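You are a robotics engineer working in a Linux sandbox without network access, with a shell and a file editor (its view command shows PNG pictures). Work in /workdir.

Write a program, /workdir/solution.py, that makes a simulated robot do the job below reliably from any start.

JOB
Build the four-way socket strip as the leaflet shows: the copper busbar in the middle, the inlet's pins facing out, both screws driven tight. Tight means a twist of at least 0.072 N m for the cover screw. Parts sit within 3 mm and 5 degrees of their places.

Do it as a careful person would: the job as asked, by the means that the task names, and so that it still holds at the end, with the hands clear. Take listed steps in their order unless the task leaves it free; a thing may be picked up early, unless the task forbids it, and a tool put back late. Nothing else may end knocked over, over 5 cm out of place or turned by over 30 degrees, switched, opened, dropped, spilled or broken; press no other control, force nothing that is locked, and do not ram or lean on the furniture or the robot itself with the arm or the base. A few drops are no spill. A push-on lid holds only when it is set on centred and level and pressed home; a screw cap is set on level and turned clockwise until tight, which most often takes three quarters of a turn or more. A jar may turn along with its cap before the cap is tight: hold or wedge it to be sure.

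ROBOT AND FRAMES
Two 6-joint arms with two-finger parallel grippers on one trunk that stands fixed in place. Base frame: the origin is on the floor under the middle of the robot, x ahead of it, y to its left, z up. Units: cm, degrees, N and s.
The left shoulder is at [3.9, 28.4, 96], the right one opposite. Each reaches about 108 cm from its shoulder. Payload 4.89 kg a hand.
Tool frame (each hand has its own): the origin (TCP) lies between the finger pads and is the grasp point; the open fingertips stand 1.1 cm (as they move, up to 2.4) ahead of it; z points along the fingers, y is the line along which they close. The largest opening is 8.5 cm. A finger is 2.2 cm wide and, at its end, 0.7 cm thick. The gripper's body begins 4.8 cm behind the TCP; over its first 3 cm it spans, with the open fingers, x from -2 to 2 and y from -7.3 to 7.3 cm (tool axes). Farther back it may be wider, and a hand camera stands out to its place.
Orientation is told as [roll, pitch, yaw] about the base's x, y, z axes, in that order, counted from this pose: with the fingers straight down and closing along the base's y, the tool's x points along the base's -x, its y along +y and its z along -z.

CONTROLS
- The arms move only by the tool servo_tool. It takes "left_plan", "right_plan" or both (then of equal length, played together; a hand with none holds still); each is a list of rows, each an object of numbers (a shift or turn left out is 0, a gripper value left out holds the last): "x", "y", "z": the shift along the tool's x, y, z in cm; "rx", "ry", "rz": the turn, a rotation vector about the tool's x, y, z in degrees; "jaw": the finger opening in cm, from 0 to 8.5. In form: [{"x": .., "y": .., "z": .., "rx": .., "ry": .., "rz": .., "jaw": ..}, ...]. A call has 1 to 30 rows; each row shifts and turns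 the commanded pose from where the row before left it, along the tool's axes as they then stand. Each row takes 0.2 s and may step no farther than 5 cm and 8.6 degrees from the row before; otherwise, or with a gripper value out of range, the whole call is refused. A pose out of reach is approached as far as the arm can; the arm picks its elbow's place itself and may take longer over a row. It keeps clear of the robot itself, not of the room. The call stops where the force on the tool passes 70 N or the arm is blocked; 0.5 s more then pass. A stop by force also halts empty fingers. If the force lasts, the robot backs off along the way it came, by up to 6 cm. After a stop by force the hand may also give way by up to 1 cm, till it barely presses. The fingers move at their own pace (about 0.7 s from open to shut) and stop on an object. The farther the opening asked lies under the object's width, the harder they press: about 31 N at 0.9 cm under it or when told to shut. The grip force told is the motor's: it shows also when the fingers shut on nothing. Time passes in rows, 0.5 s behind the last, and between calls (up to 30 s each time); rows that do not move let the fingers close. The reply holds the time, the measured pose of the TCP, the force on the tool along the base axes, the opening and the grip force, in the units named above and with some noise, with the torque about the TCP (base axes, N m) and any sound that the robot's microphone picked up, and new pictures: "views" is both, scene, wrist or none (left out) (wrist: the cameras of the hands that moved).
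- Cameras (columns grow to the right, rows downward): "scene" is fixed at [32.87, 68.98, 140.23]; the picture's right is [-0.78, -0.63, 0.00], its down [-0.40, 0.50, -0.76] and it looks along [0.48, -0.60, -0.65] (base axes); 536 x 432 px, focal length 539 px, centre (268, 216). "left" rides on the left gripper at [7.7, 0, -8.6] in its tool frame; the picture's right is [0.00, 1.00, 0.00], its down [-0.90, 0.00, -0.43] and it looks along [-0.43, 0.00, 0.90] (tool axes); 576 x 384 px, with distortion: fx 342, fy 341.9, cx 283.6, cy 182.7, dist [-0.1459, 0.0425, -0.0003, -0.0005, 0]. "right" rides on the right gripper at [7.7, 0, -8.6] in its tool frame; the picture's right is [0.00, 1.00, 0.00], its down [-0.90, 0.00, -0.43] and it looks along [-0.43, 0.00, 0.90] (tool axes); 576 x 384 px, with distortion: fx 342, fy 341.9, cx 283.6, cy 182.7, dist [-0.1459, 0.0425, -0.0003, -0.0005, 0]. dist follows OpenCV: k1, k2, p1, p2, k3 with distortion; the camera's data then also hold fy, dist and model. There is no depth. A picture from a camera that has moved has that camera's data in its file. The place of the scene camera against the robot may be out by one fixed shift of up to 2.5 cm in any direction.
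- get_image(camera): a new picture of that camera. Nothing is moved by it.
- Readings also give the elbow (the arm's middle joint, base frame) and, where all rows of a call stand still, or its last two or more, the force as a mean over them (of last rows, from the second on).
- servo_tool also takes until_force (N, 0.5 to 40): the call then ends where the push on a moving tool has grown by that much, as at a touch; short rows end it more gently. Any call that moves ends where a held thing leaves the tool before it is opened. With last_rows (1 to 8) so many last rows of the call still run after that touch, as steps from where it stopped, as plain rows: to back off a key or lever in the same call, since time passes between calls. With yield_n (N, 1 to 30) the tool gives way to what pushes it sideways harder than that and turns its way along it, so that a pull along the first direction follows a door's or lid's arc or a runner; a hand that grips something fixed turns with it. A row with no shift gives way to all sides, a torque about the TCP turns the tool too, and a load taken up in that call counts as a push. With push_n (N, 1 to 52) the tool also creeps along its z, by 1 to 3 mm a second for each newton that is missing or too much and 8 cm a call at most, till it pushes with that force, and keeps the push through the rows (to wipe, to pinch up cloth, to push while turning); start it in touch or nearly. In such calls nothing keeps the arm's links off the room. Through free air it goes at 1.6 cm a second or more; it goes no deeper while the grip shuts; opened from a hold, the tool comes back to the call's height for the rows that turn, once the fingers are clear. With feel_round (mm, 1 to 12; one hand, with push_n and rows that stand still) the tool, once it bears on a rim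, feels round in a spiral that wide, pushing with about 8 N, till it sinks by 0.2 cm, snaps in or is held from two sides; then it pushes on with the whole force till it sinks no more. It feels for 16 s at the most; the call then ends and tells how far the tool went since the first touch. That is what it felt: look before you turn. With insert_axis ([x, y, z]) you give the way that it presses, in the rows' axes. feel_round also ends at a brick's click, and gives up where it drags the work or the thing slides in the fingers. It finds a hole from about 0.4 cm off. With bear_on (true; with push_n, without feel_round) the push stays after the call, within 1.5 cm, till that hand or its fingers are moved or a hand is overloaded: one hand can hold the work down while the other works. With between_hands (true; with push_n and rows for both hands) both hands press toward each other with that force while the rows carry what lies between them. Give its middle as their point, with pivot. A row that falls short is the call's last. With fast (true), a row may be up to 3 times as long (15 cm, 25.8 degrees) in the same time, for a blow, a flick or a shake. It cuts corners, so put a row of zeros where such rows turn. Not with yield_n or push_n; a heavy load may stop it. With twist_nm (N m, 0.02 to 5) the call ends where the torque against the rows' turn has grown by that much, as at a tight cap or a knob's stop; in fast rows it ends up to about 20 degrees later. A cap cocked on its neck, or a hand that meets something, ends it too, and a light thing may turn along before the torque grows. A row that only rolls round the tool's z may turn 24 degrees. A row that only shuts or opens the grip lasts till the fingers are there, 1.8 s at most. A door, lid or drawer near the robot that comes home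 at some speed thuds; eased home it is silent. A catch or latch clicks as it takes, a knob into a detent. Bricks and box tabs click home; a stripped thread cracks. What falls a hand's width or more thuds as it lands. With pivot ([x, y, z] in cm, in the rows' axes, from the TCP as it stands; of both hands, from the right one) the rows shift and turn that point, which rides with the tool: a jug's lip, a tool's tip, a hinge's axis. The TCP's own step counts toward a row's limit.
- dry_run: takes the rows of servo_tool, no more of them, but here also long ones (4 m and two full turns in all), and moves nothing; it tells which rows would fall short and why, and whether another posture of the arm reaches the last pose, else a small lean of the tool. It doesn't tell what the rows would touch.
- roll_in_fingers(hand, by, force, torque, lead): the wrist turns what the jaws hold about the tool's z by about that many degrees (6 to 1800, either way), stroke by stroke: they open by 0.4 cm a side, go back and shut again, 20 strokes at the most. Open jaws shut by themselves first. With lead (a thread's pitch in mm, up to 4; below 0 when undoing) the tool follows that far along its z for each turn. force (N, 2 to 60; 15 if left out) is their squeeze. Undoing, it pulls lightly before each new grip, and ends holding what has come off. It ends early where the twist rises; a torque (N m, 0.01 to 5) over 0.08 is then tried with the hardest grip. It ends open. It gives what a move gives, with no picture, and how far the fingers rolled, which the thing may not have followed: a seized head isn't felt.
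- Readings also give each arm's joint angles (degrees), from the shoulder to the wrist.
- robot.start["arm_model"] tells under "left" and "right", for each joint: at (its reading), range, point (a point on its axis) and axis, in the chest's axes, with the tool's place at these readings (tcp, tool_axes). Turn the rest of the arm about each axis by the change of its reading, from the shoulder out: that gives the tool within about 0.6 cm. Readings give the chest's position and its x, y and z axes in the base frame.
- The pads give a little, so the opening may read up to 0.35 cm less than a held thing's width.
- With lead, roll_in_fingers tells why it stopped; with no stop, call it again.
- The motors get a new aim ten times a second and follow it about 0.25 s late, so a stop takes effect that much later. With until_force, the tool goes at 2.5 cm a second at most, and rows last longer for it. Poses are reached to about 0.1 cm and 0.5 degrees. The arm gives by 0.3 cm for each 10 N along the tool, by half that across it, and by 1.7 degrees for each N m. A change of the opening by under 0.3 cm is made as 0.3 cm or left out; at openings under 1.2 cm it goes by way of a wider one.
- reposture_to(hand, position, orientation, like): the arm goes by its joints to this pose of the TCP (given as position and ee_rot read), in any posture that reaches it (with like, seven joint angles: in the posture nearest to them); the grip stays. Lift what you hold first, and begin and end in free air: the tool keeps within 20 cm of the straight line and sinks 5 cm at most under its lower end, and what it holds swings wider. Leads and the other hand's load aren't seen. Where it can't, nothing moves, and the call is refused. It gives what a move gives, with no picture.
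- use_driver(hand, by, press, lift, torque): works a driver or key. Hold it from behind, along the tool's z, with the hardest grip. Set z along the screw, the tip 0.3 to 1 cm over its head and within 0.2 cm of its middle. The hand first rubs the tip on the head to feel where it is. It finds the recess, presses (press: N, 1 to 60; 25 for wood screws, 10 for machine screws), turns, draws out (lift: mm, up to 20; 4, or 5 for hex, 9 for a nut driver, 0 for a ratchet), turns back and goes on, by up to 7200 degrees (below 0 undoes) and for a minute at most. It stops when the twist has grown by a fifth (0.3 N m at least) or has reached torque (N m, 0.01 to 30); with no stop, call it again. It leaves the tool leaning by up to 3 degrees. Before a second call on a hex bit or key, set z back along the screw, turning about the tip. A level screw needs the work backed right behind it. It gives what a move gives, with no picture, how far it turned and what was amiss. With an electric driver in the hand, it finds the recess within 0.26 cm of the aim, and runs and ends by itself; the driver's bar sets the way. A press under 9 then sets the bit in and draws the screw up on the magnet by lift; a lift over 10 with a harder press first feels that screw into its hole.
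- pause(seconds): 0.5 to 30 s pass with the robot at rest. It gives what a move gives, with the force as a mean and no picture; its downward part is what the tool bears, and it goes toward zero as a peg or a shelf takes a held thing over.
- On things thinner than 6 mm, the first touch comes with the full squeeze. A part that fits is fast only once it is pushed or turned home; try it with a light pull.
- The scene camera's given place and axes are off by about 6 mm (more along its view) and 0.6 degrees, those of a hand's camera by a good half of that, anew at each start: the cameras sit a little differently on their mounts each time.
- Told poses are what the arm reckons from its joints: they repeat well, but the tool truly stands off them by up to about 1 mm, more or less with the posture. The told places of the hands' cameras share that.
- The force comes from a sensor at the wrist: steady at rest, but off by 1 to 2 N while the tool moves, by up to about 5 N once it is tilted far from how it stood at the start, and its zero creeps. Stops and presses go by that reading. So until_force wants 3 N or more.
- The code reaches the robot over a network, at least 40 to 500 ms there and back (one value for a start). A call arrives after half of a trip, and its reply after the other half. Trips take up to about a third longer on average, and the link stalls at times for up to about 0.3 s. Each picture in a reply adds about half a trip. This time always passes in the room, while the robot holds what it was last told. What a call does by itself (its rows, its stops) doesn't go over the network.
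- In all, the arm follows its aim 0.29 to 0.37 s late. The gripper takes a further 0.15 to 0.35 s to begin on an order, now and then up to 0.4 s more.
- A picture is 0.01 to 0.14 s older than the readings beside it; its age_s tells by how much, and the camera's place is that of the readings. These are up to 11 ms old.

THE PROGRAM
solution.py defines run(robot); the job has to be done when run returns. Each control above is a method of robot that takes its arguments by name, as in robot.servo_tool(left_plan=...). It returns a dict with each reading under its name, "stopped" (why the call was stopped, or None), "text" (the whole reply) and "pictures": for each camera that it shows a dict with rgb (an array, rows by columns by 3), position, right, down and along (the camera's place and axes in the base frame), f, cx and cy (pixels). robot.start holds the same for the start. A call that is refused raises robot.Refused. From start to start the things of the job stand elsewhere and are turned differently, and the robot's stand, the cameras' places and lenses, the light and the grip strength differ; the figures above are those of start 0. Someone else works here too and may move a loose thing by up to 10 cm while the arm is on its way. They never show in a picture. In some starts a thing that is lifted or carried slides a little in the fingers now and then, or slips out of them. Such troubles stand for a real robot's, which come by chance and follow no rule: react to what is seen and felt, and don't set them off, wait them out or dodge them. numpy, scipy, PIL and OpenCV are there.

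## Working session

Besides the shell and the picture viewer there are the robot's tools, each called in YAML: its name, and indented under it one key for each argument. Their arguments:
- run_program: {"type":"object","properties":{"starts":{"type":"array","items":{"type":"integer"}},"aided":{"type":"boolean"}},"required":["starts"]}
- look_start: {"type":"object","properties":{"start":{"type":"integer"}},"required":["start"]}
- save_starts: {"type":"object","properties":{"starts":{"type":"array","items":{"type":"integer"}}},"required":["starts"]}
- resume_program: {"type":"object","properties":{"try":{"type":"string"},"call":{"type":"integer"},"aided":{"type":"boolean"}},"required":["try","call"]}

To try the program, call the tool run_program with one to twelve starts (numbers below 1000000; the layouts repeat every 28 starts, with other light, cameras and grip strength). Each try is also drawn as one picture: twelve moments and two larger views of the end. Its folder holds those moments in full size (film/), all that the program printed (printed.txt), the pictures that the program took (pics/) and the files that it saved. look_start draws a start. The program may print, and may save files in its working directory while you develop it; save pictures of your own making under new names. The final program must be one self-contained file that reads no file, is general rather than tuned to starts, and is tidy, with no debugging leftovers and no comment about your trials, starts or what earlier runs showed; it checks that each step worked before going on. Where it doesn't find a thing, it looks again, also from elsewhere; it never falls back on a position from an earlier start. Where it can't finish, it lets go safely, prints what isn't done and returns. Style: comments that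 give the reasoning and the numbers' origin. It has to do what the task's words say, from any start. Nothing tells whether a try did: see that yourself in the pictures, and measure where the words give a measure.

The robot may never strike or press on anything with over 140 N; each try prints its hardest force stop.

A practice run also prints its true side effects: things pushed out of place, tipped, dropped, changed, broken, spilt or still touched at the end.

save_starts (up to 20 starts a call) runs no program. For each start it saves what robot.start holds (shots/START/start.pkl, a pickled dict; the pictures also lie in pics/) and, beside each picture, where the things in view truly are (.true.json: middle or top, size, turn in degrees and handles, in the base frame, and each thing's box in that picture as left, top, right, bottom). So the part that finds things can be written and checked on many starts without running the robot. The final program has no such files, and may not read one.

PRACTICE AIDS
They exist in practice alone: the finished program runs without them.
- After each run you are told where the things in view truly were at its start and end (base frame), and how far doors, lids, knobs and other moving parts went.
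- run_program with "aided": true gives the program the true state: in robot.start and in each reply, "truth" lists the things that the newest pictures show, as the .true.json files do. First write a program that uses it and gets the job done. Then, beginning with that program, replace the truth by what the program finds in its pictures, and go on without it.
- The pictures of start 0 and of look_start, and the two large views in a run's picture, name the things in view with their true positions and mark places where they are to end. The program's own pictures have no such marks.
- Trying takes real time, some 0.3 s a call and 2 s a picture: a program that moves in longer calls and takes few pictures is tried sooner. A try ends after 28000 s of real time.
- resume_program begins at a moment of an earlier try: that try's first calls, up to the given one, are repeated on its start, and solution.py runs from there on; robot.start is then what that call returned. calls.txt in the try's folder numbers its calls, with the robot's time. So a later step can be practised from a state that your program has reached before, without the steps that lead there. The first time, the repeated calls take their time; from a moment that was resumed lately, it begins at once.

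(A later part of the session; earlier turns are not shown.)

```bash
cd /workdir && cat src/30_kinds.py src/40_views.py
```

```text
# ---------------------------------------------------------------------------------------------
# The things of the job. Sizes were measured in close-up pictures; the origin is the middle of
# the foot, and x runs along the strip, away from the inlet.
# ---------------------------------------------------------------------------------------------


def handle(size, x, z, turn=(0, 0, 0)):
    """A box by which a thing may be gripped: its pose, in which y is the closing line, and size."""
    return pose((x, 0, z), turn), np.array(size, float)


def mark(x, y, z, left, right):
    """A spot that differs in colour from the places at these two y beside it."""
    return [(x, y, z), (x, left, z), (x, right, z)]


class Kind(Shape):
    """A sort of thing.

    period:  the turn about its z after which it is the same again
    lies_on: the sides on which it can lie, the usual one first
    handles: where it may be gripped, best first; by default its first prism, either way
    marks:   small features that tell which way round it is, where its outline hardly does
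    """

    def __init__(self, name, prisms, holes=(), period=180, lies_on=(-UP,), handles=None, marks=()):
        super().__init__(prisms, holes)
        self.name, self.period, self.marks = name, period, np.array(marks)
        self.paints = sorted({PAINT_NUMBER[paint] for _, _, top, paint in prisms if top >= prisms[0][2]})
        sx, sy, sz = np.ptp(self.corners[0], axis=0)
        self.handles = handles or [handle((sx, sy, sz), 0, sz / 2), handle((sy, sx, sz), 0, sz / 2, 90 * UP)]
        self.rests = [self._resting_on(side) for side in lies_on]

    def alike(self, T):
        """All poses in which it looks as it does at T."""
        return [T @ flat(0, 0, 0, yaw) for yaw in range(0, 360, self.period)]

    def _resting_on(self, side):
        """Its pose over the origin when it lies on the stable face nearest to that side."""
        faces = ConvexHull(self.hull).equations
        depth = faces[:, :3] @ self.middle + faces[:, 3]
        under = self.middle - depth[:, None] * faces[:, :3]
        stable = faces[(under @ faces[:, :3].T + faces[:, 3] < 0.02).all(1), :3]
        T = pose(turn=turn_between(stable[np.argmax(stable @ side)], -UP))
        return shifted(T, -np.r_[apply(T, self.middle)[:2], apply(T, self.hull)[:, 2].min()])


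@functools.cache
def assembled(kind, parts):
    """That kind with parts standing in it, each (kind, x, y, z, yaw), as one shape."""
    prisms, holes = list(kind.prisms), list(kind.holes)
    for part, x, y, z, yaw in parts:
        turn = flat(0, 0, 0, yaw)[:2, :2].T
        prisms += [(outline @ turn + (x, y), foot + z, top + z, paint) for outline, foot, top, paint in part.prisms]
        holes += [(outline @ turn + (x, y), rim + z) for outline, rim in part.holes]
    prisms.sort(key=lambda prism: -np.ptp(prism[0], axis=0).prod() * (prism[2] - prism[1]))
    return Kind(kind.name, prisms, holes, kind.period) if parts else kind


SOCKETS = (-1.8, 2.6, 7.0, 11.4)
SCREW_HOLES = (-6.2, 14.8)
RACK_GROOVES = (-3.6, 0, 3.6)
PLATE_TOP, POCKET_FLOOR, RECESS_FLOOR = 1.0, 0.4, 2.0
COVER_SEAT, STRIP_TOP = 0.7, 3.7
BLOCK_FLOOR, BLOCK_TOP = 0.8, 5.2
SCREW_SHAFT, SCREW_LENGTH = 2.0, 2.32
FOOT_OR_SIDE = (-UP, X, Y)
CONTACTS = (-6.6, -2.2, 2.2, 6.6)  # along a busbar

BASE = Kind(
    "base", [(oblong(32, 5.4), 0, PLATE_TOP, "grey")] + [(disc(1.2, x), PLATE_TOP, 3.4, "grey") for x in SCREW_HOLES],
    [(outline, PLATE_TOP) for outline in
     [oblong(1.66, 2.86, -15), oblong(1.46, 1.26, -12.2, 1.3), oblong(1.46, 1.66, -12.2, -1.3),
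      oblong(2.26, 3.06, -9.2), disc(1.26, -6.2, -1.7)]
     + [oblong(14.26, 0.66, 4.8, y) for y in (-1.4, 0, 1.4)]
     + [oblong(3.06, 0.36, x, y) for x in SOCKETS for y in (-2.2, 2.2)]]
    + [(disc(0.44, x), 3.4) for x in SCREW_HOLES],
    period=360, handles=[handle((3, 5.4, 1), x, 0.5) for x in (0, -3, 3, -6, 6)])
COPPER, BRASS = [Kind(  # its marks are the dark slots in the tops of its contacts
    f"{metal} busbar", [(oblong(14.2, 0.22), 0, 1.6, metal)] + [(oblong(1, 0.6, x), 0, 1.6, metal) for x in CONTACTS],
    lies_on=(-UP, Y), marks=[mark(x, 0, 1.6, -0.2, 0.2) for x in CONTACTS],
    handles=([handle((2.4, 0.22, 1.6), x, 0.8) for x in (0, -4.4, 4.4)]
             + [handle((1.6, 1.6, 0.6), x, 0.8, 90 * X) for x in (-6.3, 6.3)]))
    for metal in ("copper", "brass")]
INSERT = Kind(
    "insert", [(oblong(4, 4.7), 1.8, 2.3, "black")] + [(oblong(3, 0.3, 0, y), 0, 1.8, "black") for y in (-2.2, 2.2)],
    [(oblong(2.66, 3.06), 2.3)] + [(oblong(0.7, 0.22, 0, y), RECESS_FLOOR) for y in (-1.1, 0, 1.1)],
    lies_on=(*FOOT_OR_SIDE, UP), handles=[handle((3, 4.7, 2.3), 0, 1.15), handle((4.7, 4, 0.5), 0, 2.05, 90 * UP)])
SHUTTER = Kind("shutter", [(oblong(2.6, 3), 0, 0.95, "red")], lies_on=FOOT_OR_SIDE)
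SURGE_BLOCK = Kind("surge block", [(oblong(1.4, 1.2), 0, 2.2, "blue")], lies_on=FOOT_OR_SIDE)
CUTOUT = Kind("cutout", [(oblong(1.4, 1.6), 0, 2.6, "cream"), (disc(0.7), 2.6, 3.7, "red")], lies_on=FOOT_OR_SIDE)
LENS = Kind("pilot lens", [(disc(1.2), 0, 2.3, "green"), (disc(0.76), 2.3, 3.35, "green")], period=18, lies_on=(-UP, X),
            handles=[handle((1.2, 1.2, 2.3), 0, 1.15, yaw * UP) for yaw in range(0, 180, 18)])
ROCKER = Kind("rocker", [(oblong(2.2, 3), 0, 3.2, "black"), (oblong(1.65, 2.4), 3.2, 3.45, "black"),
                         (oblong(1.65, 2.4), 3.45, 3.75, "orange")], lies_on=(*FOOT_OR_SIDE, UP))
INLET = Kind(  # its pins are on the -x face; its marks are the three brass tabs on top, which lie toward +x
    "inlet", [(oblong(1.6, 2.8), 0, 2.4, "black")], period=360, lies_on=(*FOOT_OR_SIDE, -X, -Y, UP),
    marks=[mark(0.35, y, 2.4, y - 0.37, y + 0.37) for y in (-0.75, 0, 0.75)])
COVER = Kind(
    "cover", [(oblong(32.5, 5.9), 0, 3, "white")],
    [(outline, 3) for outline in [oblong(2.3, 3.08, -9.2), disc(0.86, -12.2, -1.3), disc(0.92, -6.2, -1.7)]
     + [disc(0.52, x) for x in SCREW_HOLES] + [oblong(0.77, 0.28, x, y) for x in SOCKETS for y in (-1.1, 0, 1.1)]],
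    period=360, lies_on=(-UP, Y, -Y),
    handles=([handle((3, 5.9, 3), x, 1.5) for x in (0, -4, 4, -8, 8)]
             + [handle((3, 3, 5.9), x, 1.5, 90 * X) for x in (-4, 4)]))
SCREW = Kind(  # the origin is its tip; its marks lie across its bright head, which is twice as wide as the shaft
    "screw", [(disc(0.8), SCREW_SHAFT, SCREW_LENGTH, "steel"), (disc(0.4), 0, SCREW_SHAFT, "steel")],
    period=18, lies_on=(X,), handles=[handle((0.8, 0.85, 0.32), 0, 2.16, yaw * UP) for yaw in range(0, 180, 18)],
    marks=[mark(x, y, 2.16, -0.75, 0.75) for x, y in ((0.3, -0.27), (0.4, 0), (0.3, 0.27))])
DRIVER = Kind(  # the origin is its tip
    "screwdriver", [(disc(2.64, corners=6), 8.7, 13.9, "yellow"), (disc(1.9), 6.9, 8.1, "black"),
                    (disc(0.5), 0.3, 6.9, "steel")],
    period=60, lies_on=(X,),
    handles=[handle((1.3, 2.22, 5.4), 0, 11.4, yaw * UP) for yaw in (30, 90, 150)]
    + [handle((0.6, 2.56, 5.4), 0, 11.4)])
DRIVER_BLOCK = Kind("screwdriver's block", [(oblong(7, 7), 0, BLOCK_TOP, "wood")], [(disc(0.56), BLOCK_TOP)],
                    period=90)
SCREW_BLOCK = Kind("screw block", [(oblong(9, 5), 0, 1.2, "wood")], [(disc(0.45, x), 1.2) for x in (-2.25, 2.25)])
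RACK = Kind("busbar rack", [(oblong(16.5, 10), 0, 1, "wood")], [(oblong(14.3, 0.66, 0, y), 1) for y in RACK_GROOVES])


# ---------------------------------------------------------------------------------------------
# Seeing: models are laid over the hand cameras' pictures and pulled onto the edges there
# ---------------------------------------------------------------------------------------------

# Spreads (shifts, then turns) by which a fit may move a thing.
ON_BENCH = (1, 1, 0.005, 0.01, 0.01, 20)
ANY_POSE = (1, 1, 1, 15, 15, 20)


def tip_reach(opening):
    """How far the fingertips stand ahead of the TCP; they swing on links 5.7 cm long."""
    return 2.4 - 5.7 + math.sqrt(5.7 ** 2 - ((opening - 1.3) / 2) ** 2)


def finger_boxes(opening, margin=0.0):
    """Pads, their backings, knuckles and links in the tool frame, as the other hand sees them."""
    tip = tip_reach(opening)
    boxes = [(2.2, 0, 0.7, 3.75, 0), (1.6, 0.7, 1.35, 3.75, 0.55), (3, 0, 3.3, 6, 3.7), (4, 1, 3.9, 11, 5.6)]
    return [(oblong(width + 2 * margin, outer - inner + 2 * margin, 0, side * (opening + inner + outer) / 2),
             tip - back - margin, tip - front + margin)
            for width, inner, outer, back, front in boxes for side in (-1, 1)]


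class View:
    """A picture of a hand's camera.

    The camera's place is reckoned from the tool's, so that the two share their errors.
    """

    def __init__(self, picture, hand):
        self.picture, self.hand, self.tool = picture, hand, hand.pose
        self.fingers = Solid(finger_boxes(hand.opening + 0.3, 0.15) + [(oblong(4.4, 9), -9, -4.4)])
        self.image = cv2.GaussianBlur(picture["rgb"].astype(np.float32), (0, 0), 0.7)
        self.height, self.width = self.image.shape[:2]
        self.colours = self._colour_cells()

    def _colour_cells(self):
        red, green, blue = np.moveaxis(np.log(self.image + 8), 2, 0)
        colour = np.dstack([red - green, blue - green, (red + green + blue) / 3])
        mat = (colour[..., 0] < -0.2) & (colour[..., 1] < 0.1) & (green > 3.6)
        usual = np.median(colour[mat], axis=0) if mat.sum() > 500 else np.array([-0.35, -0.14, 4.5])
        mat &= (np.abs(colour - usual) < (0.15, 0.1, 0.8)).all(2)
        # Shadows and glare change slowly over the bench, so the mat's brightness is taken locally.
        sums = cv2.blur(np.dstack([mat * (colour[..., 2] - usual[2]), mat]), (121, 121))
        colour -= usual
        colour[..., 2] -= sums[..., 0] / (sums[..., 1] + 0.02)
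        cell = np.round((colour - COLOUR_LOW) / COLOUR_STEP).astype(int)
        return np.ravel_multi_index(np.moveaxis(cell, 2, 0), COLOUR_CELLS, mode="clip").astype(np.int32)

    @property
    def camera(self):
        return self.tool @ self.hand.mount

    def pixels(self, points):
        seen = apply(inverse(self.camera), points)
        x, y = np.moveaxis(seen[..., :2] / np.maximum(seen[..., 2:], 0.1), -1, 0)
        k1, k2, p1, p2, k3 = self.picture["dist"]
        r = np.minimum(x * x + y * y, 2.0)  # the lens model only holds as far as the corners
        radial = 1 + r * (k1 + r * (k2 + r * k3))
        u = x * radial + 2 * p1 * x * y + p2 * (r + 2 * x * x)
        v = y * radial + 2 * p2 * x * y + p1 * (r + 2 * y * y)
        return np.stack([self.picture["f"] * u + self.picture["cx"], self.picture["fy"] * v + self.picture["cy"]], -1)

    def shows(self, points, others=()):
        """Which points lie in the picture with neither the fingers nor `others` in front."""
        pixels = self.pixels(points)
        shown = ((pixels > 4) & (pixels < (self.width - 5, self.height - 5))).all(1)
        for solid, T in [(self.fingers, self.tool), *others]:
            back = inverse(T)
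            shown[shown] = ~solid.hides(apply(back, points[shown]), apply(back, self.camera[:3, 3]))
        return shown

    def covered_by(self, others):
        """Mask of the pixels that belong to these things, with a seam of 2 pixels."""
        mask = np.zeros((self.height, self.width), np.uint8)
        for solid, T in others:
            for corners in solid.corners:
                a, b = np.split(apply(T, corners), 2)
                for part in np.linspace(0, 0.75, 4):  # in pieces, since the lens bends long edges
                    ring = np.vstack([c + share * (np.roll(c, 1, 0) - c) for c in (a, b) for share in (part, part + 0.25)])
                    cv2.fillConvexPoly(mask, cv2.convexHull(np.round(self.pixels(ring)).astype(np.int32)), 1)
        return cv2.dilate(mask, np.ones((5, 5), np.uint8)) > 0

    def paint_at(self, pixels, paint):
        u, v = np.moveaxis(np.round(pixels).astype(int), -1, 0)
        return PAINT_TABLE[paint, self.colours[np.clip(v, 0, self.height - 1), np.clip(u, 0, self.width - 1)]]

    def shades_at(self, pixels):
        """The logarithms of red, green and blue at a table of pixels."""
        return np.log(cv2.remap(self.image, pixels.astype(np.float32), None, cv2.INTER_LINEAR) + 8)


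class Edges:
    """The edge points of a shape that one view shows, about three pixels apart."""

    def __init__(self, view, shape, T, others=()):
        self.view, self.shape = view, shape
        eye = apply(inverse(T), view.camera[:3, 3])
        self.pixels_per_cm = view.picture["f"] / length(eye - shape.middle)
        index, outline = shape.facing(eye, self.pixels_per_cm * shape.SPACING / 2.5)
        shown = view.shows(apply(T, shape.points[index]), others)
        self.index, self.outline = index[shown], outline[shown]

    def match(self, T, reach, by_paint=False):
        """Seeks each point's edge up to `reach` pixels across it.

        By paint, only the outline is sought, as the place where the thing's colour ends: that is
        coarse, but is not led astray by other edges. Returns the points, the pixels that each moves
        across its edge per cm of shift, the pixels that it has to move, and how sure that is.
        """
        view, shape, index = self.view, self.shape, self.index
        points = apply(T, shape.points[index])
        at = view.pixels(points)
        rates = np.stack([view.pixels(points + 0.01 * axis) - at for axis in AXES], -1) / 0.01 @ T[:3, :3]
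        along = unit(np.einsum("npk,nk->np", rates, shape.tangents[index]))
        across = np.c_[-along[:, 1], along[:, 0]]
        rate = np.einsum("npk,np->nk", rates, across)
        outward = np.where(self.outline[:, None], (shape.face1 + shape.face2)[index], shape.brighter[index])
        side = np.sign((rate * outward).sum(1))[:, None]
        # A rounded edge's outline lies inside that of a sharp one.
        inset = sum(np.abs((rate * face[index]).sum(1)) for face in (shape.face1, shape.face2)) - length(rate)
        at = at - (shape.ROUNDING * inset * (self.outline & ~shape.smooth[index]))[:, None] * side * across
        steps = np.arange(-reach - 1, reach + 1.1, 0.5)
        lines = at[:, None] + steps[:, None] * across[:, None]
        lines = np.stack([lines + k * along[:, None] for k in (-1, 0, 1)]).astype(np.float32)
        paint = shape.paint[index, None]
        self.painted = view.paint_at(at[:, None] - side[..., None] * across[:, None] * [[0.8], [1.6], [2.6]], paint).max(1)
        if by_paint:
            profile = ndimage.gaussian_filter1d(view.paint_at(lines, paint).mean(0), 1.5, axis=1)
            slope = np.maximum(-side * (profile[:, 2:] - profile[:, :-2]), 0) * self.outline[:, None] * 50
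        else:
            profile = sum(cv2.remap(view.image, line, None, cv2.INTER_CUBIC) for line in lines) / 3
            change = profile[:, 2:] - profile[:, :-2]
            hole = (side != 0) & ~self.outline[:, None]  # a hole is darker than its rim
            slope = np.where(hole, np.maximum(side * change.sum(2) / math.sqrt(3), 0), length(change))
        before, slope, after, steps = slope[:, :-2], slope[:, 1:-1], slope[:, 2:], steps[2:-2]
        peak = (slope >= before) & (slope > after)
        best = np.arange(len(index)), np.argmax(peak * np.sqrt(slope) * np.exp(-0.5 * (steps / reach) ** 2), axis=1)
        between = 0.5 * (before - after)[best] / np.minimum((before - 2 * slope + after)[best], -1e-6)
        sure = peak[best] * np.clip((slope[best] - 2) / 8, 0, 1)  # the grain makes slopes of about 2
        return points, rate @ T[:3, :3].T, steps[best[1]] + 0.5 * np.clip(between, -1, 1), sure


def pose_rates(points, rate, frame):
    """Pixels per cm and per degree when the points shift and turn in the given frame."""
    turn = np.radians(np.cross(points - frame[:3, 3], rate))
    return np.hstack([rate @ frame[:3, :3], turn @ frame[:3, :3]])


def robust_step(rates, misses, sure, reach, spread, so_far, worth=150):
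    """Least squares that discounts stray edges and holds the sum of the steps to `spread`."""
    stiffness = 1 / np.square(spread)
    sure = sure * min(1, worth / len(sure))  # neighbouring points err alike, so more tell no more
    step = np.zeros(len(spread))
    for _ in range(5):
        weight = sure / (1 + ((misses - rates @ step) / (0.25 * reach)) ** 2)
        step = np.linalg.solve(rates.T @ (rates * weight[:, None]) + np.diag(stiffness),
                               rates.T @ (weight * misses) - stiffness * so_far)
    return step


def fit(shape, T, views, spread=ON_BENCH, others=(), doubt=0.0, frame=None):
    """The pose near T in which the shape lies on the pictures' edges, and how well, from 0 to 1.

    `doubt` is how many cm T may be off. `spread` is told in `frame`, or about the shape's middle.
    """
    frame = pose(apply(T, shape.middle)) if frame is None else frame
    rounds = [(doubt * share, True) for share in (1, 1, 0.6, 0.4) if doubt]
    rounds += [(0.15, False), (0.1, False), (0, False), (0, False)]
    so_far, edges = np.zeros(6), []
    for number, (slack, by_paint) in enumerate(rounds):
        if number % 2 == 0:
            edges = [e for e in (Edges(view, shape, T, others) for view in views) if len(e.index) > 8]
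        if not edges:
            return T, 0.0
        reach = max(2, min(25, round(slack * max(e.pixels_per_cm for e in edges))))
        points, rate, misses, sure = map(np.concatenate, zip(*[e.match(T, reach, by_paint) for e in edges]))
        step = robust_step(pose_rates(points, rate, frame), misses, sure, reach, spread, so_far)
        T = frame @ pose(step[:3], step[3:]) @ inverse(frame) @ T
        frame = frame @ pose(step[:3])
        so_far += step
    outline = np.concatenate([e.outline for e in edges])
    found = sure / (1 + (misses / np.maximum(0.9, 0.045 * length(rate))) ** 4)
    painted = np.concatenate([e.painted for e in edges])
    return T, float(np.average(np.where(outline, found * painted, found), weights=np.where(outline, 1, 0.5)))


def fit_in_jaws(shape, T, view, others, pads):
    """Like `fit` for a held thing, which is squared by the `pads` and can only be off along their x.

    Seen from so near, a dark thing's colours tell little, so it is judged by the share of those
    edges that a slide would have moved.
    """
    fits, slides, spread = [], (0, -0.15, 0.15, -0.3, 0.3), (0.1, 0.05, 0.01, 0.03, 0.05, 0.1)
    if shape is SCREW:  # its head is too short to be squared well, and a slide along its length does no harm
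        slides, spread = (0,), (0.02, 0.05, 0.01, 0.03, 0.05, 3)
    for slide in slides:
        found, _ = fit(shape, shifted(T, slide * pads[:3, 0]), [view], spread, others, frame=pads)
        edges = Edges(view, shape, found, others)
        if len(edges.index) > 8:
            _, rate, misses, sure = edges.match(found, 3)
            fits.append((found, np.average(sure * (np.abs(misses) < 1.5), weights=np.abs(rate @ view.camera[:3, 1]))))
    return max(fits + [(T, 0.0)], key=lambda found: found[1] - 0.5 * length((found[0] - T)[:3, 3]))


def mark_contrast(kind, T, views, others):
    """How plainly a kind's marks show at T: about 0.1 if they are missing, over 0.4 if they are there."""
    contrasts, weights = [0.25], [0.5]  # what is told of marks that are out of sight
    for view in views:
        eye = apply(inverse(T), view.camera[:3, 3])
        facing = T @ flat(0, 0, 0, math.degrees(math.atan2(eye[1], eye[0]))) if kind is SCREW else T
        points = apply(facing, kind.marks)
        pixels = view.pixels(points)
        shades = view.shades_at(pixels)
        sharp = np.clip(length(pixels[:, 1] - pixels[:, 2]) / 2 - 2.5, 0, 1)  # the blur is about three pixels wide
        contrasts += [*length(shades[:, 1:] - shades[:, :1]).min(1)]
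        weights += [*sharp * view.shows(points[:, 0], [(kind, facing), *others])]
    return np.average(contrasts, weights=weights)


def find_head(hole, views):
    """Seeks a screw's head over a hole in the cover, as a circle that is darker than the white around it.

    Gives the middle of the head's underside in the hole's frame, and how plainly it shows, from 0 to 1.
    """
    places = np.mgrid[-0.9:0.91:0.06, -0.9:0.91:0.06, -0.2:1.6:0.06].reshape(3, -1).T
    circle, plain = disc(2, corners=24), 0
    for view in views:
        middles = view.pixels(apply(hole, places))[:, None]
        radius = 0.44 * view.picture["f"] / length((view.camera - hole)[:3, 3])
        inside, outside = (view.shades_at(middles + (radius + step) * circle).mean(2) for step in (-1.5, 1.5))
        plain += np.sqrt(np.clip((outside - inside) / 0.3, 0, 1)).mean(1) / len(views)
    return places[np.argmax(plain)], plain.max()


def right_way_round(kind, T, views, others):
    """T, or the pose with half a turn more on the bench if the marks show clearly better there."""
    other = turned(T, 180 * UP, apply(T, kind.middle))
    if len(kind.marks) and mark_contrast(kind, other, views, others) > mark_contrast(kind, T, views, others) + 0.1:
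        return other
    return T


def calibrate(hand, shape, T, views):
    """Corrects the camera's mount so that all views put the shape in one place.

    The arm errs by up to 1 mm with its posture, so each view may shift the shape by that much.
    Returns the place and the share of edges that agree to within a pixel.
    """
    spread = (1, 1, 0.001, 0.01, 0.01, 5) + (0.5, 0.5, 0.8, 0.6, 0.6, 0.6) + (0.15,) * 3 * len(views)
    so_far = np.zeros(len(spread))
    for reach, by_paint in [(25, True), (20, True), (12, True), (8, True), (5, False), (3, False)] + 3 * [(2, False)]:
        matches = []
        for view, own, shift in zip(views, np.eye(len(views)), so_far[12:].reshape(-1, 3)):
            edges = Edges(view, shape, shifted(T, shift))
            if len(edges.index) > 8:
                points, rate, misses, sure = edges.match(shifted(T, shift), reach, by_paint)
                rates = [pose_rates(points, rate, T), -pose_rates(points, rate, view.camera), np.kron(own, rate)]
                matches.append((np.hstack(rates), misses, sure))
        rates, misses, sure = map(np.concatenate, zip(*matches))
        step = robust_step(rates, misses, sure, reach, spread, so_far, 900)
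        T = T @ pose(step[:3], step[3:6])
        hand.mount = hand.mount @ pose(step[6:9], step[9:12])
        so_far += step
    return T, float(np.mean(sure * (np.abs(misses) < 1)))


def grid_over(area, cell):
    return np.stack(np.meshgrid(np.arange(*area[0], cell), np.arange(*area[1], cell), indexing="ij"), -1)


def paint_signs(views, points, paints, others):
    """Each view's sign of these paints at a grid of points; NaN where it shows `others` or nothing."""
    flat_points = points.reshape(-1, 3)
    signs = np.full((len(views), len(flat_points)), np.nan, np.float32)
    for sign, view in zip(signs, views):
        shown = view.shows(flat_points)
        pixels = view.pixels(flat_points[shown])
        covered = view.covered_by(others)[tuple(np.round(pixels[:, ::-1].T).astype(int))]
        sign[shown] = np.where(covered, np.nan, np.max([view.paint_at(pixels, paint) for paint in paints], axis=0))
    return signs.reshape(-1, *points.shape[:-1])


def likely_places(kind, rest, views, area, floor, others, count):
    """Poses at which the bench, seen from above, shows a patch of that kind's size and colour.

    `floor` gives the height under points, and NaN where nothing can lie.
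    """
    size = np.ptp(apply(rest, kind.hull), axis=0)[:2]
    cell = 0.2 if size.min() < 1.5 else 0.3 if size.min() < 5 else 0.5
    grid = grid_over(area, cell)
    level = apply(rest, kind.middle)[2] if kind is SCREW else apply(rest, kind.corners[0])[:, 2].max() - 0.1
    signs = paint_signs(views, np.dstack([grid, np.nan_to_num(floor(grid)) + level]), kind.paints, others)
    # What lies at another height shows at other places from view to view, hence the least sign.
    mean = np.nansum(signs, 0) / np.maximum(np.isfinite(signs).sum(0), 1)
    patch = (mean + np.nan_to_num(np.fmin.reduce(signs))).astype(np.float32) / 2
    half = int(length(size) / 2 / cell) + 4
    offsets = cell * np.stack(np.mgrid[-half:half + 1, -half:half + 1], -1)
    yaws = np.linspace(0, 180, max(6, int(3 * size.max())), endpoint=False)
    answers = []
    for yaw in yaws:
        outside = (np.abs(offsets @ flat(0, 0, 0, yaw)[:2, :2]) - size / 2).max(2) / cell
        inner, rim = np.clip(0.5 - outside, 0, 1), (outside > 1) & (outside < 3.5)
        answers.append(cv2.filter2D(patch, -1, inner / inner.sum() - 0.7 * rim / rim.sum()))
    answer = np.max(answers, 0) * np.isfinite(floor(grid))
    places = []
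    while len(places) < count and answer.max() > 0.08:
        peak = np.unravel_index(np.argmax(answer), answer.shape)
        places.append(flat(*grid[peak], floor(grid[peak]), yaws[np.argmax([a[peak] for a in answers])]))
        answer[(np.abs((grid - grid[peak]) @ places[-1][:2, :2]) < 0.6 * size + 0.6).all(2)] = 0
    return places


def mat_around(footprint, size, views, others):
    """The share of bare mat in what the views show closely around a footprint of that size."""
    ring = apply(footprint, [(*point, 0) for a, b, _ in sides(oblong(*size + 1.2)) for point in np.linspace(a, b, 6)])
    signs = [view.paint_at(view.pixels(ring), PAINT_NUMBER["mat"])[view.shows(ring, others)] for view in views]
    return np.mean(np.concatenate([[1.0], *signs]) > 0.08)


def judge(kind, T, views, others):
    """A factor on the quality of a fit at a new place: thin evidence and missing marks count against it."""
    shown = sum(view.shows(apply(T, kind.points[::7]), others).mean() for view in views)
    factor = np.interp(shown, (0.3, 1, 2), (0.3, 0.9, 1))
    if len(kind.marks):
        contrasts = (0.25, 0.4, 0.5) if kind is SCREW else (0.1, 0.25, 0.4)
        factor *= np.interp(mark_contrast(kind, T, views, others), contrasts, (0.4, 0.9, 1))
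    return factor


def search(kind, rests, views, area, floor, others, count, spread=ON_BENCH):
    """Fits of that kind at its `count` likeliest places for each way to lie, as (quality, pose).

    Unless it is sought on the bench only, just the things of its own colour are masked.
    """
    masked = [(other, T) for other, T in others if spread is ON_BENCH or set(other.paints) & set(kind.paints)]
    fits = []
    for rest in rests:
        size = np.ptp(apply(rest, kind.hull), axis=0)[:2]
        period = kind.period if abs(rest[2, 2]) > 0.9 else 360
        step = 180 if size.max() > 1.7 * size.min() else 45
        for place in likely_places(kind, rest, views, area, floor, masked, count):
            near = sorted((view for view in views if view.shows(apply(place, [0.5 * UP]), others)[0]),
                          key=lambda view: length(view.camera[:3, 3] - place[:3, 3]))[:3]
            for yaw in range(0, period, step):
                T, quality = fit(kind, place @ flat(0, 0, 0, yaw) @ rest, near, spread, others, doubt=0.8)
                if kind is SCREW and spread is ON_BENCH:  # the edges of the leaflet and of labels look like one
                    quality *= np.interp(mat_around(T @ inverse(rest), size, near, [*others, (kind, T)]), (0.5, 0.85), (0.2, 1))
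                fits.append((quality * judge(kind, T, near, others), T))
    return fits
```

```bash
cd /workdir && cat src/50_hands.py src/60_bench.py
```

```text
# ---------------------------------------------------------------------------------------------
# The hands
# ---------------------------------------------------------------------------------------------


class Setback(Exception):
    """A step went wrong; looking again and trying anew may mend it."""


def tool_pose(point, yaw, tilt=0.0):
    """Fingers that close level, leaning about that line; a positive tilt lifts the camera."""
    return flat(*point, yaw) @ pose(turn=(0, tilt, 0)) @ FINGERS_DOWN


def yaw_and_tilt(T):
    return math.degrees(math.atan2(-T[0, 1], T[1, 1])), math.degrees(math.atan2(T[2, 0], -T[2, 2]))


def hand_boxes(opening):
    """The whole hand in its tool frame: fingers, body, housing, the box on that, and the camera."""
    return finger_boxes(opening) + [(oblong(4, 14.8), -9.5, -4.7), (oblong(8, 8), -20, -9.5),
                                    (oblong(2.6, 4, -4.3), -11.8, -8), (oblong(4, 4.6, 8), -11.3, -8)]


@functools.cache
def hand_points(opening):
    """Points all over the hand's skin, closer together toward the fingertips."""
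    points = []
    for outline, back, front in hand_boxes(opening):
        spacing = 0.3 if front > 0 else 0.6 if front > -4 else 1.2
        (x0, y0), (x1, y1) = outline.min(0), outline.max(0)
        lines = [np.linspace(a, b, 2 + int((b - a) / spacing)) for a, b in ((x0, x1), (y0, y1), (back, front))]
        block = np.stack(np.meshgrid(*lines, indexing="ij"), -1)
        skin = np.ones(block.shape[:3], bool)
        skin[1:-1, 1:-1, 1:-1] = False
        points.append(block[skin])
    return np.vstack(points)


class Hand:
    """One arm with its gripper and camera. Link lengths and the wrist's range are the arm model's."""

    STRETCH = 81.7  # upper arm and forearm in line
    ROLL_LIMIT = 170  # the last joint turns 175 degrees either way

    def __init__(self, robot, name):
        self.robot, self.name, self.side = robot, name, 1 if name == "left" else -1
        self.shoulder = np.array([6.0, 42.0 * self.side, 96.0])
        self.park = tool_pose((42, 48 * self.side, 106), 0)
        self.pads = np.eye(4)  # in the tool's frame: where they last gripped, with the axes that were level then
        self.note(robot.start)
        camera = robot.start["pictures"][name]
        self.mount = inverse(self.pose) @ framed(camera["right"], camera["down"], camera["along"], camera["position"])

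    def note(self, reply):
        self.pose = pose(reply[f"{self.name}_position"])
        self.pose[:3, :3] = Rotation.from_euler("xyz", reply[f"{self.name}_ee_rot"], degrees=True).as_matrix()
        self.pose = self.pose @ FINGERS_DOWN
        self.opening = reply[f"{self.name}_grip_width"]
        self.force = np.array(reply[f"{self.name}_force"])
        return reply

    def call(self, control, **arguments):
        try:
            return self.note(getattr(self.robot, control)(**arguments))
        except self.robot.Refused as refusal:
            raise Setback(str(refusal)) from refusal

    @property
    def is_out(self):
        return length(self.pose[:3, 3] - self.park[:3, 3]) > 5

    def posture(self, T):
        """For a tool pose: how much farther the arm could stretch, the last joint's angle, and the
        middles of the wrist's three joints."""
        last = T[:3, 3] - 24.2 * T[:3, 2]
        out = (last - self.shoulder)[:2]
        bearing = math.atan2(out[1], out[0]) + self.side * math.asin(min(1, 13.4 / length(out)))
        normal = np.array([-math.sin(bearing), math.cos(bearing), 0])  # of the plane in which the arm bends
        (x, y, z), (nx, ny, _) = T[:3, 2], normal
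        axis = unit((-z * ny, z * nx, x * ny - y * nx))  # at right angles to the tool's z and to that normal
        middle = last - 10 * axis
        first = middle + 13.4 * self.side * normal
        roll = math.degrees(math.atan2(axis @ T[:3, 1], -axis @ T[:3, 0]))
        return self.STRETCH - length(first - self.shoulder), roll, np.array([last, middle, first])

    def reaches(self, T, spare=0.8):
        slack, roll, _ = self.posture(T)
        return spare < slack < 55 and abs(roll) < self.ROLL_LIMIT - 3 * spare

    def can_work_at(self, T):
        """Is it in reach, with the jaws level and the wrist well above the bench?"""
        return abs(T[2, 1]) < 0.3 and abs(yaw_and_tilt(T)[1]) < 62 and self.reaches(T)

    def within_reach(self, T):
        """T, drawn level toward the shoulder as far as need be."""
        for _ in range(4):
            T = shifted(T, max(0, 0.6 - self.posture(T)[0]) * unit((self.shoulder - T[:3, 3]) * (1, 1, 0)))
        return T

    def play(self, poses, jaw=None, views="none", **options):
        """Goes through the poses. Only a touch that was asked for may stop it."""
        for first in range(0, len(poses), 30):
            chunk = poses[first:first + 30]
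            steps = [inverse(a) @ b for a, b in zip([self.pose] + chunk, chunk)]
            rows = [dict(zip(("x", "y", "z", "rx", "ry", "rz"), map(float, np.r_[step[:3, 3], rotvec(step)])))
                    for step in steps]
            if jaw is not None and first == 0:
                rows[0]["jaw"] = float(np.clip(jaw, 0, 8.5))
            reply = self.call("servo_tool", **{f"{self.name}_plan": rows}, views=views, **options)
            if reply["stopped"]:
                if not options or "left the tool" in reply["stopped"]:
                    raise Setback(reply["stopped"])
                break
        return reply

    def go(self, *goals, step=2.0, **options):
        """Goes in straight lines; the last row stands still, so that the pose is read at rest."""
        poses = [self.pose]
        for goal in goals:
            way = inverse(poses[-1]) @ goal
            count = max(1, math.ceil(length(way[:3, 3]) / step), math.ceil(length(rotvec(way)) / 8))
            poses += on_the_way(poses[-1], goal, count)
        return self.play(poses[1:] + poses[-1:], **options)

    def touch(self, goal, force=5.0, step=0.08):
        """Goes toward the goal until something resists, and tells whether something did."""
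        return bool(self.go(goal, step=step, until_force=force)["stopped"])

    def lower(self, goal, beyond, step=0.1):
        """Goes down to the goal and a little beyond, slowly at the end, unless something resists."""
        return self.touch(raised(goal, 1.0), 8, 0.5) or self.touch(raised(goal, -beyond), 5, step)

    def descend(self, *goals):
        """Goes down a way that should be free, and backs off if it is not."""
        if self.go(*goals, step=0.5, until_force=8)["stopped"]:
            self.rise(2)
            raise Setback("the hand met something on its way down")

    def rise(self, by):
        self.go(raised(self.pose, 0.6 * by), self.within_reach(raised(self.pose, by)), step=0.9)

    def settle(self, goal, radius):
        """Brings the tool over the goal to within 0.3 mm, and points `radius` from it nearly as well.

        The joints stick on short moves, so every correction comes down afresh from 1 cm above,
        and since each arrival scatters, later corrections are averaged with the earlier ones.
        """
        for trial in range(1, 6):
            shift, turn = goal[:3, 3] - self.pose[:3, 3], rotvec(goal @ inverse(self.pose))
            if length(shift[:2]) < 0.03 and abs(shift[2]) < 0.2 and length(turn) < min(0.35, 3 / radius):
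                return
            share = 1 / max(1, trial - 1)
            target = shifted(turned(self.pose, turn * share, self.pose[:3, 3]), shift * share)
            self.descend(raised(target, 1), target)

    def set_jaw(self, opening):
        self.play([self.pose], jaw=opening)

    def grip(self):
        self.set_jaw(0)
        self.pads = pose((0, 0, tip_reach(self.opening) - 0.5), (0, yaw_and_tilt(self.pose)[1], 0))

    def back_off(self, by):
        self.go(self.pose @ pose((0, 0, -by)))

    def look(self):
        return View(self.play([self.pose], views="wrist")["pictures"][self.name], self)


# ---------------------------------------------------------------------------------------------
# The bench and what is known to be on it
# ---------------------------------------------------------------------------------------------

BENCH_TOP = 74.0
ROOM = np.array([[40.0, 130.0], [-90.0, 90.0]])  # the part of the floor plan that is mapped
WORK_AREA = np.array([[50.0, 114.0], [-75.0, 65.0]])  # all that the arms reach of the bench
CELL = 0.1
STRAYING = 10  # how far someone else may move a thing
STOCK = ([BASE, COVER, RACK, DRIVER_BLOCK, SCREW_BLOCK, DRIVER, COPPER, BRASS, BRASS] + 4 * [INSERT] + 4 * [SHUTTER]
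         + [ROCKER, INLET, CUTOUT, SURGE_BLOCK, LENS, SCREW, SCREW])
LOADED = (BASE, DRIVER_BLOCK)  # things stand loose in these, so they are rather slid than lifted


class Thing:
    """A thing whose pose follows its holder: a hand, another thing or None. It is lost until seen."""

    def __init__(self, kind):
        self.kind, self.holder, self.local, self.lost = kind, None, np.eye(4), True
        self.first_taken_at = None
        self.missed_with = []  # tool poses at which it escaped the jaws

    def put(self, T, holder=None):
        self.holder, self.local, self.lost = holder, inverse(holder.pose) @ T if holder else T, False

    def lose(self):
        self.put(self.pose)
        self.lost = True

    @property
    def pose(self):
        return self.holder.pose @ self.local if self.holder else self.local

    @property
    def middle(self):
        return apply(self.pose, self.kind.middle)

    @property
    def root(self):
        """The thing at the bottom of the stack that this one is part of."""
        return self.holder.root if isinstance(self.holder, Thing) else self

    def rides_on(self, holder):
        return self.holder is holder or isinstance(self.holder, Thing) and self.holder.rides_on(holder)


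def cells_of(points):
    """Index of the map's cells under these points."""
    return tuple(np.clip(np.round((points[..., k] - low) / CELL).astype(int), 0, round((high - low) / CELL) - 1)
                 for k, (low, high) in enumerate(ROOM))


def round_kernel(radius, cell=CELL):
    size = 2 * round(radius / cell) + 1
    return cv2.getStructuringElement(cv2.MORPH_ELLIPSE, (size, size))


def clash(kind, T, other):
    """Would a thing of that kind at T take up the same room as the other one? Pockets don't count."""
    def inside(a, at_a, b, at_b):
        core = 0.8 * a.points[::5] + 0.2 * a.middle
        return b.contains(apply(inverse(at_b) @ at_a, np.vstack([core, 0.5 * (core + a.middle)]))).mean() > 0.15
    pair = {kind, other.kind}
    if T[2, 3] > BENCH_TOP + 0.2 and (pair & {BASE, RACK, DRIVER_BLOCK, COVER} or pair == {INSERT, SHUTTER}):
        return False
    return inside(kind, T, other.kind, other.pose) or inside(other.kind, other.pose, kind, T)


class Obstacles:
    """The height of everything on the bench, widened by margins."""

    UNDER_JOINT = np.c_[np.vstack([disc(12), disc(6)]), np.full(40, -6)]  # the wrist's joints are 12 cm thick

    def __init__(self, heights):
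        self.heights, self.widened = heights, {}

    def clear_of(self, points, margin, gap):
        if margin not in self.widened:
            self.widened[margin] = cv2.dilate(self.heights, round_kernel(margin))
        return (points[:, 2] > self.widened[margin][cells_of(points)] + gap).all()

    def admit(self, hand, T, opening, margin, gap):
        """Is there room for the hand at T, and for its wrist?"""
        return (self.clear_of(apply(T, hand_points(round(opening, 1))), margin, gap)
                and self.clear_of((hand.posture(T)[2][:, None] + self.UNDER_JOINT).reshape(-1, 3), 0.75, 1))


class Bench:
    def __init__(self):
        self.stock = [Thing(kind) for kind in STOCK]
        self.on_mat = np.ones(np.round(np.ptp(ROOM, axis=1) / CELL).astype(int), bool)
        self.clutter = np.full(self.on_mat.shape, BENCH_TOP - 0.2, np.float32)  # fingertips may graze the mat

    @property
    def things(self):
        return [thing for thing in self.stock if not thing.root.lost]

    @property
    def lost(self):
        return [thing for thing in self.stock if thing.lost]

    def all(self, kind):
        return [thing for thing in self.stock if thing.kind is kind]

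    def carried_by(self, holder):
        """The things that move with a hand or a thing, the thing itself included."""
        return [thing for thing in self.stock if thing is holder or thing.rides_on(holder)]

    def others(self, *but):
        """Kind and pose of the things, but for these and what they carry."""
        left_out = [thing for holder in but for thing in self.carried_by(holder)]
        return [(thing.kind, thing.pose) for thing in self.things if thing not in left_out]

    def shape_of(self, thing):
        """A thing's shape together with what stands in it."""
        parts = [(part.kind, inverse(thing.pose) @ part.pose) for part in self.stock
                 if part.rides_on(thing) and part.kind is not SCREW]
        return assembled(thing.kind, tuple((kind, *np.round([*T[:3, 3], yaw_of(T)], 2)) for kind, T in parts))

    def floor(self, points):
        """The bench's height at these points, and NaN beside it."""
        return np.where(self.on_mat[cells_of(points)], BENCH_TOP, np.nan)

    def map_room(self, views):
        """Maps how far the mat goes, and what stands on it besides the known things (leaflet, bins)."""
        cell = 0.5
        grid = grid_over(ROOM, cell)
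        signs = paint_signs(views, np.dstack([grid, np.full(grid.shape[:2], BENCH_TOP)]), [PAINT_NUMBER["mat"]], ())
        mat = cv2.morphologyEx(np.uint8(np.fmax.reduce(signs) > 0.5), cv2.MORPH_OPEN, round_kernel(1, cell))
        outline = cv2.fillConvexPoly(np.zeros_like(mat), cv2.convexHull(cv2.findNonZero(mat)), 1)
        known = cv2.dilate(self.heights(bare=True), round_kernel(1.5))[cells_of(grid)] > BENCH_TOP
        unknown = np.uint8((mat == 0) & ~known & (np.cumsum(outline, axis=0) > 0))
        unknown = cv2.morphologyEx(unknown, cv2.MORPH_OPEN, round_kernel(3, cell))
        # Only a thing's foot shows where it stands. It is taken to rise from there as steeply as
        # the leaflet does, the tallest of them.
        rise = np.zeros(mat.shape, np.float32)
        for row in range(1, len(rise)):
            rise[row] = unknown[row] * np.minimum(rise[row - 1] + 3 * cell, 28)
        inner = cv2.erode(outline, round_kernel(1, cell), borderValue=0)
        size = self.on_mat.shape[::-1]
        self.on_mat = cv2.resize(inner, size, interpolation=cv2.INTER_NEAREST) > 0
        self.clutter = BENCH_TOP - 0.2 + cv2.resize(rise, size, interpolation=cv2.INTER_NEAREST)

    def heights(self, but=(), bare=False):
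        """The map of the known things; unless `bare`, also of the clutter and of where lost things may be."""
        heights = np.zeros_like(self.clutter)
        prisms = [apply(T, corners) for kind, T in self.others(*but) for corners in kind.corners]
        for thing in () if bare else self.lost:
            around = (apply(thing.pose, thing.kind.hull)[:, None, :2] + disc(2 * STRAYING)).reshape(-1, 2)
            prisms.append(np.c_[around, np.full(len(around), BENCH_TOP + 4.5)])
        for corners in sorted(prisms, key=lambda corners: corners[:, 2].max()):
            outline = np.round((corners[:, :2] - ROOM[:, 0])[:, ::-1] * 16 / CELL).astype(np.int32)
            cv2.fillConvexPoly(heights, cv2.convexHull(outline), float(corners[:, 2].max()), shift=4)
        return heights if bare else np.maximum(heights, self.clutter)

    def obstacles(self, *but):
        return Obstacles(self.heights(but))

    def room_around(self, *but):
        """For each cell, the distance to the nearest thing or to the mat's edge."""
        free = np.uint8(self.on_mat & (self.heights(but) <= BENCH_TOP))
        return cv2.distanceTransform(free, cv2.DIST_L2, 5) * CELL

    def free_places(self, thing, rest, yaws, cost, enough=3.5):
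        """For each yaw the most open place for a thing, allowing for `cost` of its outline's points.

        Gives (merit, pose), best first. Room counts up to `enough`; upright fingers can use 3.5 cm.
        """
        grid, room = grid_over(WORK_AREA, 1.0), self.room_around(thing)
        half = np.ptp(apply(rest, thing.kind.hull), axis=0)[:2] / 2
        footprint = np.array([*itertools.product(*(np.linspace(-h, h, 2 + int(h)) for h in half))])
        places = []
        for yaw in yaws:
            points = grid[:, :, None] + footprint @ flat(0, 0, 0, yaw)[:2, :2].T
            free = room[cells_of(points)].min(2)
            merit = np.where(free > 1.1, np.minimum(free, enough) - cost(points), -np.inf)
            merit -= 0.02 * length(grid - thing.middle[:2])
            if thing.kind in LOADED:
                start = apply(thing.pose, np.c_[footprint, np.zeros(len(footprint))])[:, :2]
                way = [room[cells_of(start + share * (points - start))].min(2) for share in np.arange(0.2, 1, 0.2)]
                merit -= 4 * (np.min(way, axis=0) < 1)
            best = np.unravel_index(np.argmax(merit), merit.shape)
            if np.isfinite(merit[best]):
                places.append((merit[best], flat(*grid[best], BENCH_TOP, yaw) @ rest))
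        return sorted(places, key=lambda place: -place[0])

    def review(self, views):
        """Gives up as lost what these views should show plainly but don't."""
        for thing in [thing for thing in self.things if not thing.holder]:
            shape, others = self.shape_of(thing), self.others(thing)
            near = [view for view in views
                    if length(view.camera[:3, 3] - thing.middle) < 35 and view.shows(thing.middle[None], others)[0]]
            if len(near) > 1 and fit(shape, thing.pose, near, ON_BENCH, others, 0.5)[1] < 0.15:
                thing.lose()

    def take_stock(self, views, area=WORK_AREA, least=0.27, fallen=False):
        """Seeks the lost things in these views; `fallen` ones also tipped over or on top of others.

        Large things come first, so that they are no longer mistaken for small ones.
        """
        for kind in dict.fromkeys(thing.kind for thing in self.lost):
            self._accept(kind, self._in_holder(kind, views), 0.25 if kind is DRIVER else 0.45)
            lost = [thing for thing in self.all(kind) if thing.lost]
            if lost:
                shape, others = self.shape_of(lost[0]), self.others()
                fits = search(shape, kind.rests[:None if fallen else 1], views, area, self.floor, others, len(lost) + 5)
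                # A freer fit is always a little better, hence the handicap.
                fits += [(quality - 0.08, T) for quality, T in (self._on_others(shape, lost, views, area) if fallen else ())]
                # The leaflet has long white edges and grey drawings, so more is asked of the cover and the base.
                self._accept(kind, fits, max(least, 0.42) if kind in (BASE, COVER) else least)

    def _on_others(self, shape, lost, views, area):
        """Fits in any pose: where the lost things were last, and on or against other things."""
        others, tops = self.others(), cv2.dilate(self.heights(bare=True), round_kernel(0.4))
        tops = np.where(cv2.dilate(tops, round_kernel(1.5)) > 0, np.maximum(tops, BENCH_TOP), np.nan)
        fits = search(shape, lost[0].kind.rests, views, area, lambda points: tops[cells_of(points)], others, 3, ANY_POSE)
        for thing, doubt in itertools.product(lost, (0, 0.7)):
            T, quality = fit(shape, thing.pose, views, ANY_POSE, others, doubt)
            fits.append((quality * judge(shape, T, views, others), T))
        return fits

    def is_supported(self, kind, T):
        """Would it neither float nor be sunk in the bench at T?"""
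        points = apply(T, kind.points)
        gaps = points[:, 2] - np.maximum(cv2.dilate(self.heights(bare=True), round_kernel(0.4))[cells_of(points)], BENCH_TOP)
        return points[:, 2].min() > BENCH_TOP - 0.3 and gaps.min() < 0.4

    def _accept(self, kind, fits, least):
        """Gives the lost things of that kind the best of these places at which they can be."""
        for quality, T in sorted(fits, key=lambda found: -found[0]):
            thing = next((thing for thing in self.all(kind) if thing.lost), None)
            if (thing and quality > least and self.is_supported(kind, T)
                    and not any(clash(kind, T, other) for other in self.things)):
                thing.put(T, self.all(DRIVER_BLOCK)[0] if kind is DRIVER and T[2, 2] > 0.9 else None)
                thing.quality = quality  # DEV

    def _in_holder(self, kind, views):
        """Fits of the screwdriver in its block, or of a busbar in the rack."""
        def tried(shape, T):
            return fit(shape, T, views, ON_BENCH, self.others(), doubt=0.6)[::-1]

        fits = []
        for holder in self.things:
            if kind is DRIVER and holder.kind is DRIVER_BLOCK:
                fits += [tried(DRIVER, holder.pose @ flat(0, 0, BLOCK_FLOOR, yaw)) for yaw in (0, 30)]
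            if kind in (COPPER, BRASS) and holder.kind is RACK:
                for y in RACK_GROOVES:
                    metals = {metal: tried(metal, holder.pose @ pose((0, y, POCKET_FLOOR))) for metal in (COPPER, BRASS)}
                    fits += [metals[kind]] * (metals[kind] is max(metals.values(), key=lambda found: found[0]))
        return fits
```

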